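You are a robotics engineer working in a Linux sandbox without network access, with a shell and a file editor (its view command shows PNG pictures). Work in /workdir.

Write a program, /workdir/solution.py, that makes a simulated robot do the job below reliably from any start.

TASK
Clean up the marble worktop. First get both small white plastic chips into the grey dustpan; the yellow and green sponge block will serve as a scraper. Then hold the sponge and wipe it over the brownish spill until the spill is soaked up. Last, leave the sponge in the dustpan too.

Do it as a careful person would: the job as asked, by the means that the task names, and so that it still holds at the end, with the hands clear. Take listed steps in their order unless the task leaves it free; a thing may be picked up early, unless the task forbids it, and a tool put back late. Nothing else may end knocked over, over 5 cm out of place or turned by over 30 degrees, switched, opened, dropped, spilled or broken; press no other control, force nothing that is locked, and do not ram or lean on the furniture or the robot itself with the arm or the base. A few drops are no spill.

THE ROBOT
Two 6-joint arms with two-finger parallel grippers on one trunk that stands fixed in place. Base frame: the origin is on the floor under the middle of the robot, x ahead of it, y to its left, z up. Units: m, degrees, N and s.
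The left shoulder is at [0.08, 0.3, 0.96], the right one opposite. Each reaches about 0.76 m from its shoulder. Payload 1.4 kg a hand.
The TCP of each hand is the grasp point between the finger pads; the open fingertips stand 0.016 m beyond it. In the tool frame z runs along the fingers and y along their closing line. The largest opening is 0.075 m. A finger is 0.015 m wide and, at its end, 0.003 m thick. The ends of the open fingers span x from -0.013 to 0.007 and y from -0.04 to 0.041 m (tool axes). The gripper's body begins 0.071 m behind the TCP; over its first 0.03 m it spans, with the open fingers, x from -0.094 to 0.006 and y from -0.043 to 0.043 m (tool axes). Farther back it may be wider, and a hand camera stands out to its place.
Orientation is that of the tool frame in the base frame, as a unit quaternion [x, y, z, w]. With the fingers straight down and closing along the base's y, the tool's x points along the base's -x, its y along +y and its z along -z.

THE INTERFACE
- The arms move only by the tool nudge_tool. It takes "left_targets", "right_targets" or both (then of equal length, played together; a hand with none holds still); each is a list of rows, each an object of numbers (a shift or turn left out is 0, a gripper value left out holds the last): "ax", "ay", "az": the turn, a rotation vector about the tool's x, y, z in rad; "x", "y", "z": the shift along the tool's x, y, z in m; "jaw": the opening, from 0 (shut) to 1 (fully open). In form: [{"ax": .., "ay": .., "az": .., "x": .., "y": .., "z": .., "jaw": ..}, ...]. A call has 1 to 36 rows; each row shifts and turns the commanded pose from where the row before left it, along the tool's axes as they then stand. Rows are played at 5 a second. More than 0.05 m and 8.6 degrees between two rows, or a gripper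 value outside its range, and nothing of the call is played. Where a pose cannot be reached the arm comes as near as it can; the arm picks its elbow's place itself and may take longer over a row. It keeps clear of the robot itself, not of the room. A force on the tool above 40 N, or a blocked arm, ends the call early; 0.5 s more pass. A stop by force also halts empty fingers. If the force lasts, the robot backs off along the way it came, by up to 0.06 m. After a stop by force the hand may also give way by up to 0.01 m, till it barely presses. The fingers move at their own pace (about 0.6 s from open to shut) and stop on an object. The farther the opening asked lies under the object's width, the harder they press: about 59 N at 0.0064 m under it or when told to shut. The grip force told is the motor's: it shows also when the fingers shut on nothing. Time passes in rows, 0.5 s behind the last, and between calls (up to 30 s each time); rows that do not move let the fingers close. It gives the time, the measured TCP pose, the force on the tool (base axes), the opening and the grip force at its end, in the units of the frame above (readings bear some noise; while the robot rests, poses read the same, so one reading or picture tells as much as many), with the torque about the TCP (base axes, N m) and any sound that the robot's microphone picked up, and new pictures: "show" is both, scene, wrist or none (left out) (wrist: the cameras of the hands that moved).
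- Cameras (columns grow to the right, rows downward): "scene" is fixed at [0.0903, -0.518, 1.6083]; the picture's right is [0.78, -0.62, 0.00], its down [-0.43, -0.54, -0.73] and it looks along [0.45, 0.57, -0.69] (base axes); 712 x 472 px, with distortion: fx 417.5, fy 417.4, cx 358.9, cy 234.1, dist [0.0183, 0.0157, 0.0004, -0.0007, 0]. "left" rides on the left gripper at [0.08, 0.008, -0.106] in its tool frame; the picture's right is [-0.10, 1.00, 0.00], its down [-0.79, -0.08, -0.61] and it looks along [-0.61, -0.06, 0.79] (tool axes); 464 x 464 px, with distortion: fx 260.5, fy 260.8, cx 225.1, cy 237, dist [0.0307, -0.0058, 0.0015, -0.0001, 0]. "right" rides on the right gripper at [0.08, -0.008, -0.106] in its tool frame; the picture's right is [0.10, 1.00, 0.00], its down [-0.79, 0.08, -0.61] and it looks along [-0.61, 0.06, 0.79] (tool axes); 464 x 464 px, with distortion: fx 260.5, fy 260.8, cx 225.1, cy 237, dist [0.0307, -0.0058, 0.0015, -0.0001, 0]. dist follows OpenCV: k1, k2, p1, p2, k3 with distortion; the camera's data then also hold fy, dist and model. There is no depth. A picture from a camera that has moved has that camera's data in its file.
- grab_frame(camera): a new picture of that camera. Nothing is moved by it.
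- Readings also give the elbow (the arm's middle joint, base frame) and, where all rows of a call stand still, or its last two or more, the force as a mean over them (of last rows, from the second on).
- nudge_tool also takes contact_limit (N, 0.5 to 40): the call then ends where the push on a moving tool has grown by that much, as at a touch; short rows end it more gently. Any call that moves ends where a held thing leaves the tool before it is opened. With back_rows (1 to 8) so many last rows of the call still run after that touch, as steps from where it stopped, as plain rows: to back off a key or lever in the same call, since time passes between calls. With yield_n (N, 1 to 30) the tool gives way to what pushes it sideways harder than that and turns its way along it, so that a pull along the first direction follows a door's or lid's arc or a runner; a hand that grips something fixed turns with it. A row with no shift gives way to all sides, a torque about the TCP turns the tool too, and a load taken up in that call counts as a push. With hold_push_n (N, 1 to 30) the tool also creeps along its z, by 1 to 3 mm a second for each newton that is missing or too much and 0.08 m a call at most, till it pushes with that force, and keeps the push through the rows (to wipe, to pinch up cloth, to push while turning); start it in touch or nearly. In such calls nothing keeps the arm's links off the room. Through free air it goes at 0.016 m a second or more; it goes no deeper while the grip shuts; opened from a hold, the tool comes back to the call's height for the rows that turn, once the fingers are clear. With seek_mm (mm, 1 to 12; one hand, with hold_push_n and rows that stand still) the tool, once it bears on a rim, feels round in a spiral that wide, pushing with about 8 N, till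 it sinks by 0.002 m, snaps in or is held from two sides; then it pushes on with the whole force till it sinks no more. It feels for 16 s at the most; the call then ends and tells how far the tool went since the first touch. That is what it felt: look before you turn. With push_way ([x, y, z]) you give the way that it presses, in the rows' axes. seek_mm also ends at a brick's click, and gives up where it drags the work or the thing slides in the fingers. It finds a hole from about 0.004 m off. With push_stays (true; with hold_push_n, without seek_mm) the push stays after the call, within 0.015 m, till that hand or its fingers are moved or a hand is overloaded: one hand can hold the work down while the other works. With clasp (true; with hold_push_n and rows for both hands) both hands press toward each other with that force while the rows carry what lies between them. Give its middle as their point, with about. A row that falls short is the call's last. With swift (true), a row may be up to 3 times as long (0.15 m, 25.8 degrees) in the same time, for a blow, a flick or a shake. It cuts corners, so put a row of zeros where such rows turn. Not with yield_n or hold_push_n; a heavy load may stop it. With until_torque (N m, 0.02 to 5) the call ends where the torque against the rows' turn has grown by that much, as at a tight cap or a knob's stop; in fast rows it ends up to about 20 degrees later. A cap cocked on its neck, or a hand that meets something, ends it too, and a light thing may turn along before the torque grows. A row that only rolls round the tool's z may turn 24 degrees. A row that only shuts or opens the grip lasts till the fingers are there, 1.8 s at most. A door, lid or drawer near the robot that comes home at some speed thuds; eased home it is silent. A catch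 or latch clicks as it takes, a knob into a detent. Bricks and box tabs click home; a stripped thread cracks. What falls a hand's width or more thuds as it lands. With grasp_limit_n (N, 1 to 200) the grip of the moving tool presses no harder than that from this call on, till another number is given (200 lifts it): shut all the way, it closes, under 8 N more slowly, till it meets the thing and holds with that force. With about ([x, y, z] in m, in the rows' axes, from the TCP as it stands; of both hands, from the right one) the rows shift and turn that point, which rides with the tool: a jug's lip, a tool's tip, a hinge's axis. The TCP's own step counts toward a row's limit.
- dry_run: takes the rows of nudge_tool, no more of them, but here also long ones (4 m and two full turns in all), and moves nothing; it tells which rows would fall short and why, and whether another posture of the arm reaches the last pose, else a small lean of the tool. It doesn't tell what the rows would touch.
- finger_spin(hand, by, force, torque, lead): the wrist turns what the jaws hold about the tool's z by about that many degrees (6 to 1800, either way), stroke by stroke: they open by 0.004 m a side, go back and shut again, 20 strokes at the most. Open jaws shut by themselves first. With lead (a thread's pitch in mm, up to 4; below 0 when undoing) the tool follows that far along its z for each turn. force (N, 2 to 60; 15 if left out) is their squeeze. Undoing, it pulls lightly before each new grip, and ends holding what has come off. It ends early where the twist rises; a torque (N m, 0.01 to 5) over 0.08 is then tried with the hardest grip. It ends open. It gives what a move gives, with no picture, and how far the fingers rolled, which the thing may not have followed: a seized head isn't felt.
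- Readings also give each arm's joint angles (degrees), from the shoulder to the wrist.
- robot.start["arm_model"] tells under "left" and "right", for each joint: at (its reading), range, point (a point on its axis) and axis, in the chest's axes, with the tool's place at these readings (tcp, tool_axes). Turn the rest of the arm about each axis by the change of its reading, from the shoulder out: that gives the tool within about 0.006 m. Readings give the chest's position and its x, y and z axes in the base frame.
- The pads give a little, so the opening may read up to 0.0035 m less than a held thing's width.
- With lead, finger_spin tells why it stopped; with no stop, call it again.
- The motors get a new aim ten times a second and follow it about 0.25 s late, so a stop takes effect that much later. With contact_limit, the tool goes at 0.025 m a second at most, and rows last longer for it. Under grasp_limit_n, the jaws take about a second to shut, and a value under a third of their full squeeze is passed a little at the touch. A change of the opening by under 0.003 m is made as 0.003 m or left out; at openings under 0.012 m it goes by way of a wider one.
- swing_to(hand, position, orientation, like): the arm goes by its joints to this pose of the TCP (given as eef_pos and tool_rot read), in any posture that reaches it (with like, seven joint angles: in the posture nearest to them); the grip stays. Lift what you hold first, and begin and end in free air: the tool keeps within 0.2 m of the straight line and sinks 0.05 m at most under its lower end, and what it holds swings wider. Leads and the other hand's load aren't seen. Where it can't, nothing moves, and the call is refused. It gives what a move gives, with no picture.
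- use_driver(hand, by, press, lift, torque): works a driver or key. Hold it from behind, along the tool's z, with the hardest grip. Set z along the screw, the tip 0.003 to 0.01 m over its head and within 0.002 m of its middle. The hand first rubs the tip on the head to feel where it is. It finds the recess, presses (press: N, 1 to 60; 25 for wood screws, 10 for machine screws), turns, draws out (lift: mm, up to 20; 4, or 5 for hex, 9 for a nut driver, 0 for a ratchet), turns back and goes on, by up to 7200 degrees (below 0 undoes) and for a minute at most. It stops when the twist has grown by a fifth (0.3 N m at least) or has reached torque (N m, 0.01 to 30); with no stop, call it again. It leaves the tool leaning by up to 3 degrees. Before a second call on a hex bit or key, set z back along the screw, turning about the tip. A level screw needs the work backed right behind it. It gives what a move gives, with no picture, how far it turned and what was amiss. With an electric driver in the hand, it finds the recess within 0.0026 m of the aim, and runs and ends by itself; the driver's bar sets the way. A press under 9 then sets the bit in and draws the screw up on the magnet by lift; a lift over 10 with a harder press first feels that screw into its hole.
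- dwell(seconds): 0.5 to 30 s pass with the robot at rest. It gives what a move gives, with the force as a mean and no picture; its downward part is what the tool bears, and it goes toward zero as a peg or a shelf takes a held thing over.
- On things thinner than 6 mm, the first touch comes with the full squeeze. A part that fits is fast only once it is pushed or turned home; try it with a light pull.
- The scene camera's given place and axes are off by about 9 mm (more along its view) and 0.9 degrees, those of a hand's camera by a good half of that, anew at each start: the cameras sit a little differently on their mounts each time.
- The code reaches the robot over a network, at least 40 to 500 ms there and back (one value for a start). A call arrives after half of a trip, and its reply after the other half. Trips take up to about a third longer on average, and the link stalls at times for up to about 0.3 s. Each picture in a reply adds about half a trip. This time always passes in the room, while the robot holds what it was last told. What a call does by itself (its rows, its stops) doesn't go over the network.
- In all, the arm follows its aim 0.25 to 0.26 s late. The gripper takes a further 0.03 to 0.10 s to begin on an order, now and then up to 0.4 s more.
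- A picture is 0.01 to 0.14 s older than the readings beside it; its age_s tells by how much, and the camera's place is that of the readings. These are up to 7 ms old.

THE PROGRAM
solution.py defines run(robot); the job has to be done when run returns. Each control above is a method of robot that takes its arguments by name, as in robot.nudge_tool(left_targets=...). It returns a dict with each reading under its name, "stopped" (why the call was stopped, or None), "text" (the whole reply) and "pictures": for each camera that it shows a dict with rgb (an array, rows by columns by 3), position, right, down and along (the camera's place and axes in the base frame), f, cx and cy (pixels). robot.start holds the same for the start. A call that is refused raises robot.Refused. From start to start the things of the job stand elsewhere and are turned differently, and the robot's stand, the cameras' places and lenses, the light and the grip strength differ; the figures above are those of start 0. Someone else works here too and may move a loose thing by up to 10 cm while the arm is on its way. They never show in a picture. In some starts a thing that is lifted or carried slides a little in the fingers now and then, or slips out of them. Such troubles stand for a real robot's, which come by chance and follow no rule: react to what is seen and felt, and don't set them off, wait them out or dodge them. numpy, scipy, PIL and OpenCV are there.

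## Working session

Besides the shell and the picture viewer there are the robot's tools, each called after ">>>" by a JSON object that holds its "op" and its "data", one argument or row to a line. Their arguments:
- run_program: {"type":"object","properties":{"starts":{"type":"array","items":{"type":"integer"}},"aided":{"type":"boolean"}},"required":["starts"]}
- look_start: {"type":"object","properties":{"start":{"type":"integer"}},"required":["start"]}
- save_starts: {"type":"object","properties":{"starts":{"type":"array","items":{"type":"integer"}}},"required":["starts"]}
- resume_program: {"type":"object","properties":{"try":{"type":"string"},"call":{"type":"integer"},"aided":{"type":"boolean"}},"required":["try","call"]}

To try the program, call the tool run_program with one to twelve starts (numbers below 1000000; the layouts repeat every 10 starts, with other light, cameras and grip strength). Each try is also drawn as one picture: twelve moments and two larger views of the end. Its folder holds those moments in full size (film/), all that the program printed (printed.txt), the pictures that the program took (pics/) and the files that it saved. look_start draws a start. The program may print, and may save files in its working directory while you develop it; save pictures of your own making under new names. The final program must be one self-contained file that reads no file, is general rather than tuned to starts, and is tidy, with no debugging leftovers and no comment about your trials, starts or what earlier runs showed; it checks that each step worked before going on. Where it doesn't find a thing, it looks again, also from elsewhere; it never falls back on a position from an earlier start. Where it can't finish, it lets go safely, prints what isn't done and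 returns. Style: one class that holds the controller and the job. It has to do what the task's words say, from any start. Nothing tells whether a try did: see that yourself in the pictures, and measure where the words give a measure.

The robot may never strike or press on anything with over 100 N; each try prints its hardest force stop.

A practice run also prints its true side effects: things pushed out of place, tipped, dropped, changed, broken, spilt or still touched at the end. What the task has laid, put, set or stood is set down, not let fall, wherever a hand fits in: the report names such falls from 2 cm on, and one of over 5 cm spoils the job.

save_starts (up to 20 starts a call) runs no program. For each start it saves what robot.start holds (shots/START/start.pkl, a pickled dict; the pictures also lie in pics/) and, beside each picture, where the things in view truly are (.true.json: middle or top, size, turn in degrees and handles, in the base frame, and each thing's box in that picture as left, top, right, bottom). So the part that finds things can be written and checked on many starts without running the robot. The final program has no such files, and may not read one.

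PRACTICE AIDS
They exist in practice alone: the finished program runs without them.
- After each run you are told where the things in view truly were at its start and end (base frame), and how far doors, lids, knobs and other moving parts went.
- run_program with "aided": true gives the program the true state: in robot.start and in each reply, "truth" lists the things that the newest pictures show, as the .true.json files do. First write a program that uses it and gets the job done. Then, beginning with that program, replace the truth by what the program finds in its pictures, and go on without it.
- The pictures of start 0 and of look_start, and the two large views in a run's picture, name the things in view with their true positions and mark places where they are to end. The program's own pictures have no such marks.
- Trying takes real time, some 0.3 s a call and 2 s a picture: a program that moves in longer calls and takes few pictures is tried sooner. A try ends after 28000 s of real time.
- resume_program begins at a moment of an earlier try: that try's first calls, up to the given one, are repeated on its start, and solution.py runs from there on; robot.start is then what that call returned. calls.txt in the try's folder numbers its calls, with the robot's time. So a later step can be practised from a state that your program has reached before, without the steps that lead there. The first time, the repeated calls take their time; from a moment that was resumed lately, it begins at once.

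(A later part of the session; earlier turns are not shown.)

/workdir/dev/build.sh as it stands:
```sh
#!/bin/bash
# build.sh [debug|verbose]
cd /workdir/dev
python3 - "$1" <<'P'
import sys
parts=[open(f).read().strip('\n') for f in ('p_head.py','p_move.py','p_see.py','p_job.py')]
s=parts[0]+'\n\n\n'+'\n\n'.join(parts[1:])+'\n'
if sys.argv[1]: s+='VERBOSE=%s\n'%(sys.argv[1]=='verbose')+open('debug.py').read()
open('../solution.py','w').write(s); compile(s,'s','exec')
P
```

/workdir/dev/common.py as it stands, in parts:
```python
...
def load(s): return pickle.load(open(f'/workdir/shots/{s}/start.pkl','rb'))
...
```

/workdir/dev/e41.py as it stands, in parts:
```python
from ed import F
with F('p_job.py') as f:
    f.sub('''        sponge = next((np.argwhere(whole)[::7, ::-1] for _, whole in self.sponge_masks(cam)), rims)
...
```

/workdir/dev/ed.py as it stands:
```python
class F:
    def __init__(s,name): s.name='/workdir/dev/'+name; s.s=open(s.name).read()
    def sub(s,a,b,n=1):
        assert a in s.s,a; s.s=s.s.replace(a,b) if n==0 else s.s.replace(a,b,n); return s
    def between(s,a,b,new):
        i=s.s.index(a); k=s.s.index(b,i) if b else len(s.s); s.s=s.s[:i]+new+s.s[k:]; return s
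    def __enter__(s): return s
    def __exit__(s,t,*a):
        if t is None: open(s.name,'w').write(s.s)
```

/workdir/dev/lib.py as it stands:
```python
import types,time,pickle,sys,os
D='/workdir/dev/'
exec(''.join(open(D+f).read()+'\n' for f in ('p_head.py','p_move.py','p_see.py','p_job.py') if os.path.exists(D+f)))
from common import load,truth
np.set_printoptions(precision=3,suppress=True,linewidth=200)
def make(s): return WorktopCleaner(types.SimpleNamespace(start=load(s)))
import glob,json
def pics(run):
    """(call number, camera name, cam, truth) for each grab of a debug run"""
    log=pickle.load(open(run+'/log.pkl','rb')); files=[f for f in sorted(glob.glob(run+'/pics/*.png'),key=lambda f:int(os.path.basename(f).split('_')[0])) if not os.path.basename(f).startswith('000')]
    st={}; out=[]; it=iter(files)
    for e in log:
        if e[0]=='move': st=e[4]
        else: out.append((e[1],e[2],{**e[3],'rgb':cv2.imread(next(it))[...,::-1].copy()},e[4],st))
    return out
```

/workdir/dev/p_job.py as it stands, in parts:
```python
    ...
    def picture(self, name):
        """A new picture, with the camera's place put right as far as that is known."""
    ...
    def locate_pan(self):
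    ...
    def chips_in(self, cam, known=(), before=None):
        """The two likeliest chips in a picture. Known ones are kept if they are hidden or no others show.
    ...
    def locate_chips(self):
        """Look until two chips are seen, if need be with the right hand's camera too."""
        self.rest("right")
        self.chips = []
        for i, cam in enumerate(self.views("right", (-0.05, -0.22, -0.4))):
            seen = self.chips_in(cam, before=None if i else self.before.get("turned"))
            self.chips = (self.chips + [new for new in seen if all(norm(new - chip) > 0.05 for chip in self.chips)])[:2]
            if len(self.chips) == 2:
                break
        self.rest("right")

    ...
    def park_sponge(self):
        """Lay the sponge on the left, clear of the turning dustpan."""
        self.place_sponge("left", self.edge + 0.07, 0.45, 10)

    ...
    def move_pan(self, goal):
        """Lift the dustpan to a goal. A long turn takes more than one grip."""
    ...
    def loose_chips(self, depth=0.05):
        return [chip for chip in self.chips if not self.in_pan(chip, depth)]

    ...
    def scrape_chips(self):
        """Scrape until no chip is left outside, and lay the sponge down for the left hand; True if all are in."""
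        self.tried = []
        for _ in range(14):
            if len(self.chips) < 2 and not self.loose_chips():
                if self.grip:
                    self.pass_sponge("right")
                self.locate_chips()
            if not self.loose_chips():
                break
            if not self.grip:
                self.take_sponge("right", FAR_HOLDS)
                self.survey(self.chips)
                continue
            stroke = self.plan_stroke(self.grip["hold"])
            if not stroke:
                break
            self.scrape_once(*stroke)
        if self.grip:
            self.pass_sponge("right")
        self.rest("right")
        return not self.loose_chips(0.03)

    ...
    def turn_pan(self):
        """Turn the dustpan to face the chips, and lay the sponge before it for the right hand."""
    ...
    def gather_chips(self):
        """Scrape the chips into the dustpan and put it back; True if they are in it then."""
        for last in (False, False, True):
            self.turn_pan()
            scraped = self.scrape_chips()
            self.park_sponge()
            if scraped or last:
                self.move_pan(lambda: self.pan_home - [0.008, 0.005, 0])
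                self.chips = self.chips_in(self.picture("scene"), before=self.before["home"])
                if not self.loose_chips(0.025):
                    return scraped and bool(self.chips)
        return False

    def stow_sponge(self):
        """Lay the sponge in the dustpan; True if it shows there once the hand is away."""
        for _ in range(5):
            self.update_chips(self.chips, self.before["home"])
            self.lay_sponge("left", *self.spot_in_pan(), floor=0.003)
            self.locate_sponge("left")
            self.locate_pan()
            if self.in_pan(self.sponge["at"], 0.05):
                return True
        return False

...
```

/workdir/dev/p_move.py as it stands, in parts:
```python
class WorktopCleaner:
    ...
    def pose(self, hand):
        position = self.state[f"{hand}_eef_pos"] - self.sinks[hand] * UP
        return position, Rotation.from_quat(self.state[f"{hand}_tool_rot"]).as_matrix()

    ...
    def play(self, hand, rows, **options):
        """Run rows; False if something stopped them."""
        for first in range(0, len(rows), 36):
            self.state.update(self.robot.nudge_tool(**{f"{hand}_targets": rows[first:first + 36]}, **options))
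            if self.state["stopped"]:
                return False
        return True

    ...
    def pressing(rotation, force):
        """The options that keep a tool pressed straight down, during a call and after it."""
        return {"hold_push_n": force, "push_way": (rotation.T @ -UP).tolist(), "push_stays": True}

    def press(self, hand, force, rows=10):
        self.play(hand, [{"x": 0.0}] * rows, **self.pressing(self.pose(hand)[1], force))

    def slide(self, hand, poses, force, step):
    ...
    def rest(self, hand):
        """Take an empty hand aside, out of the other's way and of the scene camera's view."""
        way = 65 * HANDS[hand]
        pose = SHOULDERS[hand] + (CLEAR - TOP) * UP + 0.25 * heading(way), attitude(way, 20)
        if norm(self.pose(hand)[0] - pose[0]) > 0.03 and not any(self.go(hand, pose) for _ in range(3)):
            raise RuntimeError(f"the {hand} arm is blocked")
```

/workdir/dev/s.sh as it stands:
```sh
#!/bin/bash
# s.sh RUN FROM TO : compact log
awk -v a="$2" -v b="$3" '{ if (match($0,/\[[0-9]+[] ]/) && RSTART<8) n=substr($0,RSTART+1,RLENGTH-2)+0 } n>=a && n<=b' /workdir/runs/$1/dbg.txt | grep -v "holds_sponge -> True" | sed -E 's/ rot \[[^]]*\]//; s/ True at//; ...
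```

```bash
cd /workdir/dev && cat > e42.py <<'E'
from ed import F
with F('p_job.py') as f:
    f.sub('''        """Look until two chips are seen, if need be with the right hand's camera too."""
        self.rest("right")
''','''        """Look until two chips are seen, if need be with the right hand's camera too."""
        self.locate_pan()
''')
    f.between('''        """Scrape until no chip is left outside''','''            if not self.loose_chips():
                break''','''        """Scrape until no chip shows outside or no stroke is left, and lay the sponge down for the left hand."""
        self.tried = []
        for _ in range(14):
''')
    f.sub('''        self.rest("right")
        return not self.loose_chips(0.03)
''','''        self.rest("right")
''')
    f.between('''        """Scrape the chips into the dustpan and put it back; True''','''    def stow_sponge''','''        """Scrape the chips into the dustpan and put it back; True if both are seen in it."""
        for last in (False, False, True):
            self.turn_pan()
            self.scrape_chips()
            self.park_sponge()
            self.locate_chips()
            gathered = len(self.chips) - len(self.loose_chips(0.03))
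            if last or not self.loose_chips(0.03):
                self.move_pan(lambda: self.pan_home - [0.008, 0.005, 0])
                self.chips = self.chips_in(self.picture("scene"), before=self.before["home"])
                if not self.loose_chips(0.025):
                    return 2 in (gathered, len(self.chips))
        return False

''')
E
python3 e42.py; cat > t36.py <<'E'
import pickle,numpy as np
R=pickle.load(open('spots.pkl','rb'))
q=sorted([x for x in R if x['k']=='D'],key=lambda x:-x['s'])
print(len(q))
for x in q[:14]: print('    ',' '.join(f"{a}={b:.3f}" if isinstance(b,(float,np.floating)) else f"{a}={b}" for a,b in x.items() if a in('s','d','ins','l','yaw','run','n')))
E
python3 t36.py; ./s.sh 040_start91 147 175 | head -40
```

```text
10
     s=0.472 d=0.017 ins=0.127 l=0.021 yaw=1.500 run=029_start45 n=308
     s=0.449 d=0.015 ins=0.020 l=-0.204 yaw=-0.750 run=015_start4 n=30
     s=0.442 d=0.016 ins=0.181 l=-0.300 yaw=-0.250 run=029_start45 n=30
     s=0.275 d=0.027 ins=0.192 l=0.049 yaw=85.500 run=029_start43 n=218
     s=0.270 d=0.014 ins=0.061 l=0.087 yaw=-1.250 run=015_start8 n=250
     s=0.239 d=0.015 ins=-0.248 l=-0.058 yaw=76.250 run=020_start41 n=198
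     s=0.177 d=0.027 ins=-0.005 l=0.082 yaw=89.000 run=040_start78 n=175
     s=0.165 d=0.016 ins=0.125 l=-0.165 yaw=0.500 run=029_start49 n=30
     s=0.165 d=0.015 ins=0.125 l=-0.164 yaw=0.500 run=020_start49 n=30
     s=0.156 d=0.016 ins=0.126 l=-0.164 yaw=0.250 run=037_start49 n=30
[147] find_pan -> [0.585 -0.02 76.75] 
[147] chips_in -> ([0.549 -0.379 0.92], [0.64 -0.287 0.92]) 
[147 201s] scrape_once [0.549 -0.379 0.92] <(23, 3)>
 [147 201s] hold_pan
 [148] jaws -> 0.0083 
 [149] l [0.534 0.068 1.001] err [-1. -3. 6.] F [-9.9, 5.9, -5.8] w 0.0083
 [150] l [0.559 0.058 0.945] err [-3. 1. -3.] F [-13.1, 6.0, -4.4] w 0.0083
 !! 151 stopped in row 3 (left hand): the force on the tool passed its limit at 40 N (the readings are from after the stop); the commanded pose is now
 [151] l press [0.562 0.056 0.934] F [7.2, -3.0, 4.8] w 0.0083
 [152] r [0.51 -0.438 0.975] err [2. 1. -4.] F [7.1, -2.9, 1.8] w 0.0398
 [153] r [0.507 -0.439 0.977] err [-1. 1. -0.] F [1.4, 0.2, 0.0] w 0.0398
 T sponge [0.515, -0.436, 0.965] 0.984
 [155] r [0.508 -0.44 0.961] err [0. -1. 9.] F [0.2, 0.6, 2.1] w 0.0398
 [156] r [0.507 -0.439 0.953] err [-1. -0. 1.] F [-0.6, 0.3, 1.3] w 0.0398
 [157] r press [0.509 -0.44 0.945] F [0.6, 0.7, 3.5] w 0.0398
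 [158] r [0.543 -0.379 0.941] err [5. -15. -4.] F [-6.3, -0.6, 3.0] w 0.04
 [159] r [0.552 -0.313 0.94] err [4. -2. -1.] F [-4.4, -4.5, 4.1] w 0.04
 [160] r [0.552 -0.253 0.94] err [1. 2. -1.] F [-3.9, -4.3, 4.3] w 0.04
 [161] r [0.551 -0.213 0.939] err [-0. -0. -1.] F [-4.2, -4.1, 4.2] w 0.04
 [162] r [0.589 -0.168 0.937] err [-14. -5. -2.] F [-11.3, -6.5, 4.8] w 0.04
 [163] r [0.614 -0.073 0.943] err [10. 3. 7.] F [-6.0, -7.2, 4.7] w 0.0375
 [164] r False at [0.602 -0.072 0.949] err [-12. 21. -29.] F [-9.9, -5.8, -2.1] w 0.0375
 [165] r [0.583 -0.079 0.968] err [-4. -1. -19.] F [-4.6, -2.5, -3.7] w 0.0375
 [166] r [0.587 -0.078 0.983] err [-1. 0. -4.] F [-9.0, -4.1, -5.5] w 0.0375
 T sponge [0.593, -0.086, 0.973] 0.993
 [168] l [0.534 0.073 0.984] err [-1. 1. -11.] F [-2.3, 0.3, -4.1] w 0.0083
 [169] l [0.167 0.525 1.03] err [1. -1. 5.] F [2.0, 1.7, 2.4] w 0.0083
 [170] jaws -> 0.075 
 [170 242s] lookout right <(12, 3)>
 [171] r [0.558 -0.446 0.977] err [0. 1. -3.] F [9.0, -2.0, 2.7] w 0.0375
 T sponge [0.566, -0.443, 0.964] 0.984
 T dustpa [0.595, 0.076, 0.952] -97.0 0 [0.92, 0.984] C=[0.588 0.015 0.952]
 T corner [0.617, -0.041, 0.933] -3.0 1 [0.924, 0.941]
 [173] find_pan -> [0.591 0.015 83.25] 
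 [173] chips_in -> ([0.62 -0.041 0.92], [0.64 -0.287 0.92]) 
[173 245s] scrape_once [0.64 -0.287 0.92] <(23, 3)>
 [173 245s] hold_pan
 [174] jaws -> 0.0076 
 [175] l [0.549 0.102 1.001] err [3. 3. 6.] F [8.1, -3.4, 4.8] w 0.0076
```

```bash
cd /workdir/dev && ./s.sh 040_start78 148 245 | grep -v " l \[\| l False\|jaws\|hold_pan\|l press" | head -90
```

```text
[148] find_pan -> [0.551 0.086 89.] 
[148] chips_in -> ([0.523 -0.131 0.92], [0.546 -0.174 0.92]) 
[148 228s] scrape_once [0.546 -0.174 0.92] <(23, 3)>
 [153] r [0.551 -0.247 0.989] err [-2. -0. 5.] F [-0.1, -0.3, -0.3] w 0.0357
 [154] r [0.553 -0.245 0.981] err [-0. 1. -1.] F [-6.8, 0.0, -2.4] w 0.0357
 T sponge [0.562, -0.241, 0.969] 0.989
 [156] r [0.554 -0.246 0.963] err [1. 1. 6.] F [2.0, 0.5, 2.4] w 0.0357
 [157] r [0.553 -0.246 0.957] err [-0. 1. -1.] F [0.4, 0.1, 1.2] w 0.0357
 [158] r press [0.556 -0.246 0.947] F [0.6, 0.3, 4.3] w 0.0359
 [159] r [0.536 -0.172 0.943] err [15. -11. -3.] F [4.6, -1.6, 3.3] w 0.0359
 [160] r [0.509 -0.108 0.942] err [0. 0. -1.] F [-2.3, -5.5, 3.4] w 0.0359
 [161] r [0.542 -0.066 0.938] err [-6. -16. -4.] F [-7.6, -10.3, 5.0] w 0.0359
 [162] r [0.53 0.07 0.947] err [1. 19. 9.] F [-0.3, -2.7, 5.5] w 0.0286
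 [163] r False at [0.52 0.065 0.953] err [-14. 14. -28.] F [-7.7, -6.5, -1.1] w 0.0372
 [164] r False at [0.507 0.053 0.965] err [-1. -2. -27.] F [1.1, 1.8, -1.1] w 0.0372
 [165] r [0.506 0.053 0.993] err [-2. -3. 1.] F [8.3, 7.4, 3.7] w 0.0372
 T sponge [0.514, 0.061, 0.978] 0.999
 [171 276s] lookout right <(12, 3)>
 [172] r [0.509 -0.444 0.982] err [2. 3. -3.] F [7.2, -1.7, 3.2] w 0.0372
 [173] r [0.508 -0.447 0.98] err [0. 0. 0.] F [7.0, -2.3, 1.7] w 0.0372
 T sponge [0.516, -0.448, 0.968] 0.987
 T corner [0.484, -0.042, 0.928] 79.0 0 [0.92, 0.936]
 T dustpa [0.548, 0.148, 0.952] -92.0 0 [0.92, 0.984] C=[0.546 0.087 0.952]
 T corner [0.516, 0.111, 0.932] 12.0 1 [0.924, 0.94]
 [175] find_pan -> [0.551 0.088 89.] 
 [175] chips_in -> ([0.518 0.108 0.92], [0.487 -0.042 0.92]) 
[175 282s] scrape_once [0.487 -0.042 0.92] <(8, 3)>
 [180] r [0.44 -0.095 0.986] err [-1. -1. 1.] F [-4.9, -6.4, -4.0] w 0.0372
 [181] r [0.441 -0.095 0.983] err [0. -0. 1.] F [-2.7, -3.4, -1.0] w 0.0372
 T sponge [0.448, -0.099, 0.973] 0.992
 [183] r [0.442 -0.095 0.957] err [1. 0. -0.] F [2.5, 3.0, 2.0] w 0.0372
 [184] r [0.458 -0.077 0.954] err [0. -4. 0.] F [-4.9, -6.3, -2.4] w 0.0372
 [185] r press [0.461 -0.076 0.945] F [1.8, 2.5, 3.3] w 0.0374
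 [186] r False at [0.479 -0.068 0.946] err [-13. -35. 1.] F [-8.7, -12.3, 3.1] w 0.0365
 [187] r False at [0.475 -0.065 0.955] err [9. 17. -28.] F [4.6, 3.4, 2.2] w 0.037
 [188] r [0.45 -0.07 0.975] err [1. 10. -2.] F [6.4, 6.1, 3.4] w 0.0372
 T sponge [0.458, -0.074, 0.964] 0.983
 [194 319s] lookout right <(12, 3)>
 [195] r [0.439 -0.077 0.996] err [2. 0. -0.] F [0.1, -2.0, -2.1] w 0.0372
 [196] r [0.505 -0.446 1.019] err [-2. 1. -7.] F [-1.2, 1.6, -1.6] w 0.0372
 [197] r [0.509 -0.446 0.983] err [1. 1. 3.] F [-0.7, -1.4, -1.4] w 0.0372
 T sponge [0.517, -0.449, 0.971] 0.99
 T corner [0.495, -0.039, 0.928] 73.0 0 [0.92, 0.936]
 T dustpa [0.549, 0.151, 0.952] -91.0 0 [0.92, 0.984] C=[0.548 0.09 0.952]
 T corner [0.518, 0.114, 0.932] 12.0 1 [0.924, 0.94]
 [199] find_pan -> [0.552 0.091 89.] 
 [199] chips_in -> ([0.519 0.11 0.92], [0.499 -0.039 0.92]) 
[199 324s] scrape_once [0.499 -0.039 0.92] <(8, 3)>
 [204] r [0.445 -0.092 0.985] err [-4. -1. 1.] F [-5.9, -6.8, -3.5] w 0.0372
 [205] r [0.448 -0.09 0.983] err [-1. 1. 0.] F [-5.1, -5.8, -3.3] w 0.0372
 T sponge [0.456, -0.093, 0.972] 0.991
 [207] r [0.449 -0.09 0.961] err [1. 1. 4.] F [-1.4, 1.7, 1.5] w 0.0372
 [208] r press [0.451 -0.089 0.945] F [0.5, 0.5, 3.5] w 0.0374
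 [209] r False at [0.48 -0.064 0.941] err [-6. -37. -4.] F [-8.2, -10.4, 4.3] w 0.0367
 [210] r False at [0.474 -0.062 0.948] err [4. 19. -31.] F [-0.1, -2.1, -0.2] w 0.0372
 [211] r [0.476 -0.056 0.994] err [2. 6. 2.] F [-2.5, -3.5, -3.0] w 0.0372
 T sponge [0.484, -0.059, 0.984] 1.003
 [217 362s] lookout right <(12, 3)>
 [218] r [0.465 -0.064 1.019] err [3. -0. -8.] F [9.5, 8.5, 3.7] w 0.0372
 [219] r [0.504 -0.444 1.023] err [-4. 3. -3.] F [9.2, -2.9, 3.4] w 0.0372
 [220] r [0.508 -0.446 0.987] err [1. 1. 7.] F [1.9, -1.4, 2.2] w 0.0372
 T sponge [0.517, -0.448, 0.975] 0.994
 T corner [0.508, -0.035, 0.928] 89.0 0 [0.92, 0.936]
 T dustpa [0.55, 0.153, 0.952] -91.0 0 [0.92, 0.984] C=[0.549 0.092 0.952]
 T corner [0.519, 0.115, 0.932] 12.0 1 [0.924, 0.94]
 [222] find_pan -> [0.553 0.093 89.25] 
 [222] chips_in -> ([0.521 0.113 0.92], [0.512 -0.034 0.92]) 
[222 367s] scrape_once [0.512 -0.034 0.92] <(8, 3)>
 [227] r [0.452 -0.074 0.981] err [0. -1. -4.] F [-6.7, -7.9, -4.0] w 0.0372
 [228] r [0.452 -0.074 0.982] err [0. -0. -0.] F [-2.0, -3.1, -2.5] w 0.0372
 T sponge [0.46, -0.078, 0.971] 0.99
 [230] r [0.451 -0.075 0.956] err [-1. -1. -2.] F [0.5, 0.6, 0.5] w 0.0372
 [231] r press [0.452 -0.075 0.945] F [5.0, 4.9, 4.1] w 0.0374
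 !! 232 None ['right hand out of reach, approached as far as the arm can: row 7 (row 7: joint 4 at its end (1 is at the shoulder); short by 0.007 m an
 [232] r [0.498 -0.032 0.943] err [-6. -16. -2.] F [1.5, 2.0, 6.4] w 0.0374
 [233] r [0.528 0.063 0.95] err [11. 5. 7.] F [2.9, 1.7, 5.4] w 0.0374
 [234] r False at [0.524 0.053 0.955] err [-7. 10. -29.] F [-3.3, -2.1, -2.9] w 0.0372
 [235] r [0.522 0.051 0.998] err [-2. -2. 6.] F [-11.5, -9.4, -4.7] w 0.0372
 T sponge [0.53, 0.059, 0.985] 1.004
 [240 409s] lookout right <(12, 3)>
 [241] r [0.51 -0.447 0.977] err [3. -0. -8.] F [7.8, -1.9, 1.9] w 0.0372
 [242] r [0.508 -0.446 0.981] err [-0. 1. 1.] F [4.0, 0.0, 0.7] w 0.0372
 T sponge [0.517, -0.448, 0.969] 0.988
 T corner [0.568, 0.112, 0.932] -175.0 1 [0.924, 0.94]
 T corner [0.52, 0.115, 0.932] 12.0 1 [0.924, 0.94]
 [244] find_pan -> [0.554 0.093 89.25] 
 [244] chips_in -> ([0.57 0.109 0.92], [0.521 0.112 0.92]) 
[244] handover_spot -> [0.499 -0.065 -15.] 
[244 414s] lay_sponge right 0.4993 -0.065 -15
 [245] r [0.485 -0.063 0.988] err [-3. -2. 4.] F [-4.3, -5.7, -3.3] w 0.0372
```

```bash
cd /workdir/dev && cat > e43.py <<'E'
from ed import F
with F('p_move.py') as f:
    f.sub('''    def press(self, hand, force, rows=10):
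        self.play(hand, [{"x": 0.0}] * rows, **self.pressing(self.pose(hand)[1], force))
''','''    def press(self, hand, force):
        """Press straight down and keep that up; more gently if the touch stops the hand."""
        for share in (1, 0.6):
            if self.play(hand, [{"x": 0.0}] * 10, **self.pressing(self.pose(hand)[1], share * force)):
                return
''')
E
python3 e43.py; grep -n "self.press(" p_*.py; ./build.sh debug; awk 'length>120' p_*.py
```

```text
p_job.py:630:            self.press("left", HOLD_FORCE)
p_job.py:639:        self.press("right", SCRAPE_FORCE)
p_job.py:705:        self.press("left", WIPE_FORCE)
```

>>> {"op": "run_program", "data": {
  "starts": [88,98,63,64,65,66,67,70,1008,1009,1001,1018],
  "aided": true
}}

```text
start 88: the program ran to its end; ended at 489 s after 336 calls; force stops 0; side effects: none; picture: runs/041_start88/film.png
truly, at the start (base frame, m): corner block middle [0.52, -0.132, 0.928], turned 75.0 degrees; dustpan middle [0.628, 0.04, 0.952], turned -180.0 degrees; corner block middle [0.544, -0.175, 0.928], turned 11.0 degrees; sponge middle [0.496, 0.41, 0.936]; top near drawer runner middle [0.705, -0.356, 0.818], slid to 0.0 (shut 0.0, open 0.4)
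truly, at the end (base frame, m): corner block middle [0.574, 0.107, 0.932], turned 95.0 degrees; dustpan middle [0.628, 0.035, 0.952], turned 180.0 degrees; corner block middle [0.591, 0.075, 0.932], turned -98.0 degrees; sponge middle [0.562, 0.01, 0.94]
truly, parts that move: top near drawer runner slides from 0 (shut) to 400 (open) mm: 0 at the start, 0 to 0 on the way, 0 at the end; worktop drill trigger slides from 0 (shut) to 7 (open) mm: -0 at the start, -0 to -0 on the way, -0 at the end; worktop drill direction switch slides from -4 (shut) to 4 (open) mm: 4 at the start, 4 to 4 on the way, 4 at the end
undone 0 {'take_sponge': 5, 'lay_sponge': 5, 'scrape_once': 2, 'lift_pan_along': 4, 'wipe ': 2, 'holds_sponge -> False': 0, 'locate_sponge': 1, 'nudge_sponge': 0} !! 4 []

start 98: the program ran to its end; ended at 542 s after 297 calls; force stops 0; side effects: none; picture: runs/041_start98/film.png
truly, at the start (base frame, m): corner block middle [0.52, -0.132, 0.928], turned 75.0 degrees; dustpan middle [0.628, 0.04, 0.952], turned -180.0 degrees; corner block middle [0.544, -0.175, 0.928], turned 11.0 degrees; sponge middle [0.496, 0.41, 0.936]; top near drawer runner middle [0.705, -0.356, 0.818], slid to 0.0 (shut 0.0, open 0.4)
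truly, at the end (base frame, m): corner block middle [0.609, 0.099, 0.932], turned -140.0 degrees; dustpan middle [0.63, 0.028, 0.952], turned 180.0 degrees; corner block middle [0.587, 0.065, 0.932], turned -81.0 degrees; sponge middle [0.564, 0.002, 0.94]
truly, parts that move: top near drawer runner slides from 0 (shut) to 400 (open) mm: 0 at the start, 0 to 0 on the way, 0 at the end; worktop drill trigger slides from 0 (shut) to 7 (open) mm: -0 at the start, -0 to -0 on the way, -0 at the end; worktop drill direction switch slides from -4 (shut) to 4 (open) mm: 4 at the start, 4 to 4 on the way, 4 at the end
undone 0 {'take_sponge': 5, 'lay_sponge': 5, 'scrape_once': 1, 'lift_pan_along': 4, 'wipe ': 2, 'holds_sponge -> False': 0, 'locate_sponge': 1, 'nudge_sponge': 0} !! 2 []

start 63: the program ran to its end; ended at 627 s after 339 calls; force stops 0; side effects: none; picture: runs/041_start63/film.png
truly, at the start (base frame, m): corner block middle [0.553, -0.315, 0.928], turned 73.0 degrees; dustpan middle [0.628, -0.01, 0.952], turned -180.0 degrees; corner block middle [0.624, -0.283, 0.928], turned 111.0 degrees; sponge middle [0.502, 0.409, 0.936]; work glove middle [0.746, 0.373, 0.929]
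truly, at the end (base frame, m): corner block middle [0.577, -0.014, 0.932], turned 97.0 degrees; dustpan middle [0.627, -0.023, 0.952], turned -178.0 degrees; corner block middle [0.561, -0.025, 0.932], turned 95.0 degrees; sponge middle [0.561, 0.035, 0.94]
truly, parts that move: worktop drill trigger slides from 0 (shut) to 7 (open) mm: -0 at the start, -0 to -0 on the way, -0 at the end; worktop drill direction switch slides from -4 (shut) to 4 (open) mm: 4 at the start, 4 to 4 on the way, 4 at the end
undone 0 {'take_sponge': 5, 'lay_sponge': 5, 'scrape_once': 2, 'lift_pan_along': 4, 'wipe ': 2, 'holds_sponge -> False': 0, 'locate_sponge': 1, 'nudge_sponge': 0} !! 4 []

start 64: the program ran to its end; ended at 550 s after 338 calls; force stops 0; side effects: none; picture: runs/041_start64/film.png
truly, at the start (base frame, m): corner block middle [0.48, -0.227, 0.928], turned -73.0 degrees; dustpan middle [0.628, -0.01, 0.952], turned -180.0 degrees; corner block middle [0.595, -0.157, 0.928], turned 168.0 degrees; sponge middle [0.565, 0.408, 0.936]; work glove middle [0.746, 0.373, 0.929]
truly, at the end (base frame, m): corner block middle [0.559, -0.002, 0.932], turned -93.0 degrees; dustpan middle [0.624, -0.02, 0.952], turned 180.0 degrees; corner block middle [0.576, -0.014, 0.932], turned 90.0 degrees; sponge middle [0.54, -0.062, 0.941]
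truly, parts that move: worktop drill direction switch slides from -4 (shut) to 4 (open) mm: 4 at the start, 4 to 4 on the way, 4 at the end; worktop drill trigger slides from 0 (shut) to 7 (open) mm: -0 at the start, -0 to -0 on the way, -0 at the end; top near drawer runner slides from 0 (shut) to 400 (open) mm: 0 at the start, 0 to 0 on the way, 0 at the end
undone 0 {'take_sponge': 5, 'lay_sponge': 5, 'scrape_once': 2, 'lift_pan_along': 4, 'wipe ': 2, 'holds_sponge -> False': 0, 'locate_sponge': 1, 'nudge_sponge': 0} !! 2 []

start 65: the program ran to its end; ended at 554 s after 350 calls; force stops 0; side effects: none; picture: runs/041_start65/film.png
truly, at the start (base frame, m): corner block middle [0.661, -0.21, 0.928], turned -22.0 degrees; dustpan middle [0.628, -0.01, 0.952], turned -180.0 degrees; corner block middle [0.644, -0.325, 0.928], turned -76.0 degrees; sponge middle [0.496, 0.407, 0.936]
truly, at the end (base frame, m): corner block middle [0.564, 0.009, 0.932], turned -62.0 degrees; dustpan middle [0.627, -0.018, 0.952], turned -179.0 degrees; corner block middle [0.58, 0.014, 0.932], turned -63.0 degrees; sponge middle [0.529, -0.054, 0.942]
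truly, parts that move: worktop drill trigger slides from 0 (shut) to 7 (open) mm: -0 at the start, -0 to -0 on the way, -0 at the end; worktop drill direction switch slides from -4 (shut) to 4 (open) mm: 4 at the start, 4 to 4 on the way, 4 at the end
undone 0 {'take_sponge': 6, 'lay_sponge': 6, 'scrape_once': 2, 'lift_pan_along': 4, 'wipe ': 2, 'holds_sponge -> False': 0, 'locate_sponge': 2, 'nudge_sponge': 0} !! 2 []

start 66: the program ran to its end; ended at 511 s after 348 calls; force stops 0; side effects: none; picture: runs/041_start66/film.png
truly, at the start (base frame, m): corner block middle [0.658, -0.285, 0.928], turned -128.0 degrees; dustpan middle [0.628, -0.01, 0.952], turned -180.0 degrees; corner block middle [0.463, -0.243, 0.928], turned -43.0 degrees; sponge middle [0.576, 0.402, 0.936]; work glove middle [0.746, 0.373, 0.929]
truly, at the end (base frame, m): corner block middle [0.574, 0.008, 0.932], turned 91.0 degrees; dustpan middle [0.615, -0.014, 0.952], turned 178.0 degrees; corner block middle [0.558, 0.009, 0.932], turned -90.0 degrees; sponge middle [0.53, -0.048, 0.942]
truly, parts that move: worktop drill direction switch slides from -4 (shut) to 4 (open) mm: 4 at the start, 4 to 4 on the way, 4 at the end; worktop drill trigger slides from 0 (shut) to 7 (open) mm: -0 at the start, -0 to -0 on the way, -0 at the end; top near drawer runner slides from 0 (shut) to 400 (open) mm: 0 at the start, 0 to 0 on the way, 0 at the end
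undone 0 {'take_sponge': 5, 'lay_sponge': 5, 'scrape_once': 2, 'lift_pan_along': 4, 'wipe ': 2, 'holds_sponge -> False': 0, 'locate_sponge': 1, 'nudge_sponge': 1} !! 1 []

start 67: the program ran to its end; ended at 606 s after 351 calls; force stops 0; side effects: none; picture: runs/041_start67/film.png
truly, at the start (base frame, m): corner block middle [0.47, -0.252, 0.928], turned -84.0 degrees; dustpan middle [0.628, -0.01, 0.952], turned -180.0 degrees; corner block middle [0.532, -0.324, 0.928], turned -94.0 degrees; sponge middle [0.561, 0.324, 0.936]; work glove middle [0.746, 0.373, 0.929]
truly, at the end (base frame, m): corner block middle [0.576, -0.006, 0.932], turned -102.0 degrees; dustpan middle [0.633, -0.018, 0.952], turned -179.0 degrees; corner block middle [0.601, -0.015, 0.932], turned -16.0 degrees; sponge middle [0.542, -0.066, 0.942]
truly, parts that move: worktop drill trigger slides from 0 (shut) to 7 (open) mm: -0 at the start, -0 to -0 on the way, -0 at the end; worktop drill direction switch slides from -4 (shut) to 4 (open) mm: 4 at the start, 4 to 4 on the way, 4 at the end; top near drawer runner slides from 0 (shut) to 400 (open) mm: 0 at the start, 0 to 0 on the way, 0 at the end
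undone 0 {'take_sponge': 5, 'lay_sponge': 5, 'scrape_once': 2, 'lift_pan_along': 5, 'wipe ': 2, 'holds_sponge -> False': 0, 'locate_sponge': 1, 'nudge_sponge': 0} !! 2 []

start 70: the program ran to its end; ended at 598 s after 344 calls; force stops 0; side effects: none; picture: runs/041_start70/film.png
truly, at the start (base frame, m): corner block middle [0.648, -0.13, 0.928], turned 149.0 degrees; dustpan middle [0.628, 0.04, 0.952], turned -180.0 degrees; corner block middle [0.648, -0.298, 0.928], turned 171.0 degrees; sponge middle [0.528, 0.438, 0.936]; top near drawer runner middle [0.705, -0.356, 0.818], slid to 0.0 (shut 0.0, open 0.4)
truly, at the end (base frame, m): corner block middle [0.569, 0.059, 0.932], turned 106.0 degrees; dustpan middle [0.628, 0.032, 0.952], turned -180.0 degrees; corner block middle [0.59, 0.045, 0.932], turned 108.0 degrees; sponge middle [0.551, -0.015, 0.94]
truly, parts that move: top near drawer runner slides from 0 (shut) to 400 (open) mm: 0 at the start, 0 to 0 on the way, 0 at the end; worktop drill trigger slides from 0 (shut) to 7 (open) mm: -0 at the start, -0 to -0 on the way, -0 at the end; worktop drill direction switch slides from -4 (shut) to 4 (open) mm: 4 at the start, 4 to 4 on the way, 4 at the end
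undone 0 {'take_sponge': 5, 'lay_sponge': 5, 'scrape_once': 2, 'lift_pan_along': 5, 'wipe ': 2, 'holds_sponge -> False': 0, 'locate_sponge': 1, 'nudge_sponge': 0} !! 8 []

start 1008: the program ran to its end; ended at 517 s after 332 calls; force stops 0; side effects: none; picture: runs/041_start1008/film.png
truly, at the start (base frame, m): corner block middle [0.52, -0.132, 0.928], turned 75.0 degrees; dustpan middle [0.628, 0.04, 0.952], turned -180.0 degrees; corner block middle [0.544, -0.175, 0.928], turned 11.0 degrees; sponge middle [0.496, 0.41, 0.936]; top near drawer runner middle [0.705, -0.356, 0.818], slid to 0.0 (shut 0.0, open 0.4)
truly, at the end (base frame, m): corner block middle [0.587, 0.07, 0.932], turned -66.0 degrees; dustpan middle [0.631, 0.03, 0.952], turned 180.0 degrees; corner block middle [0.604, 0.074, 0.932], turned -66.0 degrees; sponge middle [0.569, 0.0, 0.94]
truly, parts that move: top near drawer runner slides from 0 (shut) to 400 (open) mm: 0 at the start, 0 to 0 on the way, 0 at the end; worktop drill trigger slides from 0 (shut) to 7 (open) mm: -0 at the start, -0 to -0 on the way, -0 at the end; worktop drill direction switch slides from -4 (shut) to 4 (open) mm: 4 at the start, 4 to 4 on the way, 4 at the end
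undone 0 {'take_sponge': 5, 'lay_sponge': 5, 'scrape_once': 2, 'lift_pan_along': 4, 'wipe ': 2, 'holds_sponge -> False': 0, 'locate_sponge': 1, 'nudge_sponge': 0} !! 1 []

start 1009: the program ran to its end; ended at 597 s after 324 calls; force stops 0; side effects: none; picture: runs/041_start1009/film.png
truly, at the start (base frame, m): corner block middle [0.597, -0.217, 0.928], turned -141.0 degrees; dustpan middle [0.628, -0.06, 0.952], turned -180.0 degrees; corner block middle [0.63, -0.27, 0.928], turned -66.0 degrees; sponge middle [0.526, 0.254, 0.936]; work glove middle [0.746, 0.323, 0.929]
truly, at the end (base frame, m): corner block middle [0.585, -0.067, 0.932], turned 106.0 degrees; dustpan middle [0.627, -0.067, 0.952], turned 179.0 degrees; corner block middle [0.57, -0.029, 0.932], turned 109.0 degrees; sponge middle [0.546, -0.112, 0.941]
truly, parts that move: worktop drill direction switch slides from -4 (shut) to 4 (open) mm: 4 at the start, 4 to 4 on the way, 4 at the end; worktop drill trigger slides from 0 (shut) to 7 (open) mm: -0 at the start, -0 to -0 on the way, -0 at the end
undone 0 {'take_sponge': 5, 'lay_sponge': 5, 'scrape_once': 2, 'lift_pan_along': 4, 'wipe ': 2, 'holds_sponge -> False': 0, 'locate_sponge': 1, 'nudge_sponge': 0} !! 4 []

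start 1001: the program ran to its end; ended at 632 s after 394 calls; force stops 0; side effects: none; picture: runs/041_start1001/film.png
truly, at the start (base frame, m): corner block middle [0.636, -0.285, 0.928], turned 59.0 degrees; dustpan middle [0.678, -0.06, 0.952], turned -180.0 degrees; corner block middle [0.546, -0.377, 0.928], turned 39.0 degrees; sponge middle [0.571, 0.269, 0.936]; work glove middle [0.796, 0.323, 0.929]; work glove middle [0.83, -0.23, 0.929]
truly, at the end (base frame, m): corner block middle [0.635, -0.045, 0.932], turned -80.0 degrees; dustpan middle [0.675, -0.06, 0.952], turned -179.0 degrees; corner block middle [0.616, -0.033, 0.932], turned -79.0 degrees; sponge middle [0.601, 0.016, 0.948]
truly, parts that move: worktop drill direction switch slides from -4 (shut) to 4 (open) mm: 4 at the start, 4 to 4 on the way, 4 at the end; worktop drill trigger slides from 0 (shut) to 7 (open) mm: -0 at the start, -0 to -0 on the way, -0 at the end; top near drawer runner slides from 0 (shut) to 400 (open) mm: 0 at the start, 0 to 0 on the way, 0 at the end
undone 0 {'take_sponge': 6, 'lay_sponge': 6, 'scrape_once': 2, 'lift_pan_along': 4, 'wipe ': 2, 'holds_sponge -> False': 0, 'locate_sponge': 1, 'nudge_sponge': 0} !! 2 []

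start 1018: the program ran to its end; ended at 487 s after 328 calls; force stops 0; side effects: none; picture: runs/041_start1018/film.png
truly, at the start (base frame, m): corner block middle [0.52, -0.132, 0.928], turned 75.0 degrees; dustpan middle [0.628, 0.04, 0.952], turned -180.0 degrees; corner block middle [0.544, -0.175, 0.928], turned 11.0 degrees; sponge middle [0.496, 0.41, 0.936]; top near drawer runner middle [0.705, -0.356, 0.818], slid to 0.0 (shut 0.0, open 0.4)
truly, at the end (base frame, m): corner block middle [0.584, 0.054, 0.932], turned -62.0 degrees; dustpan middle [0.628, 0.034, 0.952], turned 180.0 degrees; corner block middle [0.593, 0.073, 0.932], turned -61.0 degrees; sponge middle [0.555, -0.003, 0.94]
truly, parts that move: top near drawer runner slides from 0 (shut) to 400 (open) mm: 0 at the start, 0 to 0 on the way, 0 at the end; worktop drill trigger slides from 0 (shut) to 7 (open) mm: -0 at the start, -0 to -0 on the way, -0 at the end; worktop drill direction switch slides from -4 (shut) to 4 (open) mm: 4 at the start, 4 to 4 on the way, 4 at the end
undone 0 {'take_sponge': 5, 'lay_sponge': 5, 'scrape_once': 2, 'lift_pan_along': 4, 'wipe ': 2, 'holds_sponge -> False': 0, 'locate_sponge': 1, 'nudge_sponge': 0} !! 2 []
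```

```bash
cd /workdir/dev && cat a4.py | head -30; python3 a4.py $(ls /workdir/runs | grep '^041_'); grep -h "spill_in" /workdir/runs/04[01]*/dbg.txt | awk '{print $NF=="" ? $0 : $0}' | sed 's/.*-> //' | tr '\n' ' '
```

```text
import sys; sys.path.insert(0,'/workdir/dev')
from lib import *
import re
rows=[]
for run in sys.argv[1:]:
    P=[p for p in pics('/workdir/runs/'+run) if p[1]=='scene']
    txt=open('/workdir/runs/'+run+'/dbg.txt').read()
    ns=[int(n) for n in re.findall(r'\[(\d+)\] spill_in',txt)]
    j=make(0); ims=[]
    sel=[p for p in P if p[0] in ns] or P[-1:]
    for n,name,cam,tr,st in [P[0],sel[0],sel[-1]]:
        v,g=j.top_view(cam); im=np.nan_to_num(np.exp(v)-8)[35:185,230:470][::-1,::-1]
        ims.append(cv2.resize(np.clip(im,0,255),None,fx=1.5,fy=1.5))
    t=j.brownness(sel[0][2])[0]-j.brownness(P[0][2])[0].clip(None,0.1); t=np.clip(t[35:185,230:470][::-1,::-1]*1000,0,255)
    ims.append(cv2.resize(np.dstack([t]*3),None,fx=1.5,fy=1.5))
    rows.append(np.hstack(ims))
cv2.imwrite('/tmp/v.png',np.vstack(rows).astype(np.uint8)[...,::-1])
<(779, 3)>   <(840, 3)>   []   []   <(779, 3)>   <(845, 3)>   []   []   <(726, 3)>   <(833, 3)>   []   []   <(736, 3)>   <(847, 3)>   []   []   <(749, 3)>   <(801, 3)>   []   []   <(796, 3)>   <(1084, 3)>   []   []   <(737, 3)>   <(814, 3)>   []   []   <(752, 3)>   <(816, 3)>   []   []   <(751, 3)>   <(1053, 3)>   []   []   <(755, 3)>   <(851, 3)>   []   []   <(755, 3)>   <(920, 3)>   []   []   <(754, 3)>   <(844, 3)>   []   []   <(754, 3)>   <(836, 3)>   []   []   <(783, 3)>   <(1095, 3)>   []   []   <(752, 3)>   <(800, 3)>   []   []   <(771, 3)>   <(855, 3)>   []   []   <(753, 3)>   <(830, 3)>   []   []   <(742, 3)>   <(811, 3)>   []   []   <(734, 3)>   <(812, 3)>   []   []   <(706, 3)>   <(828, 3)>   []   []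   <(775, 3)>   <(865, 3)>   []   []   <(734, 3)>   <(906, 3)>   []   []   <(749, 3)>   <(938, 3)>   []   []   <(764, 3)>   <(846, 3)>   []   []   
```

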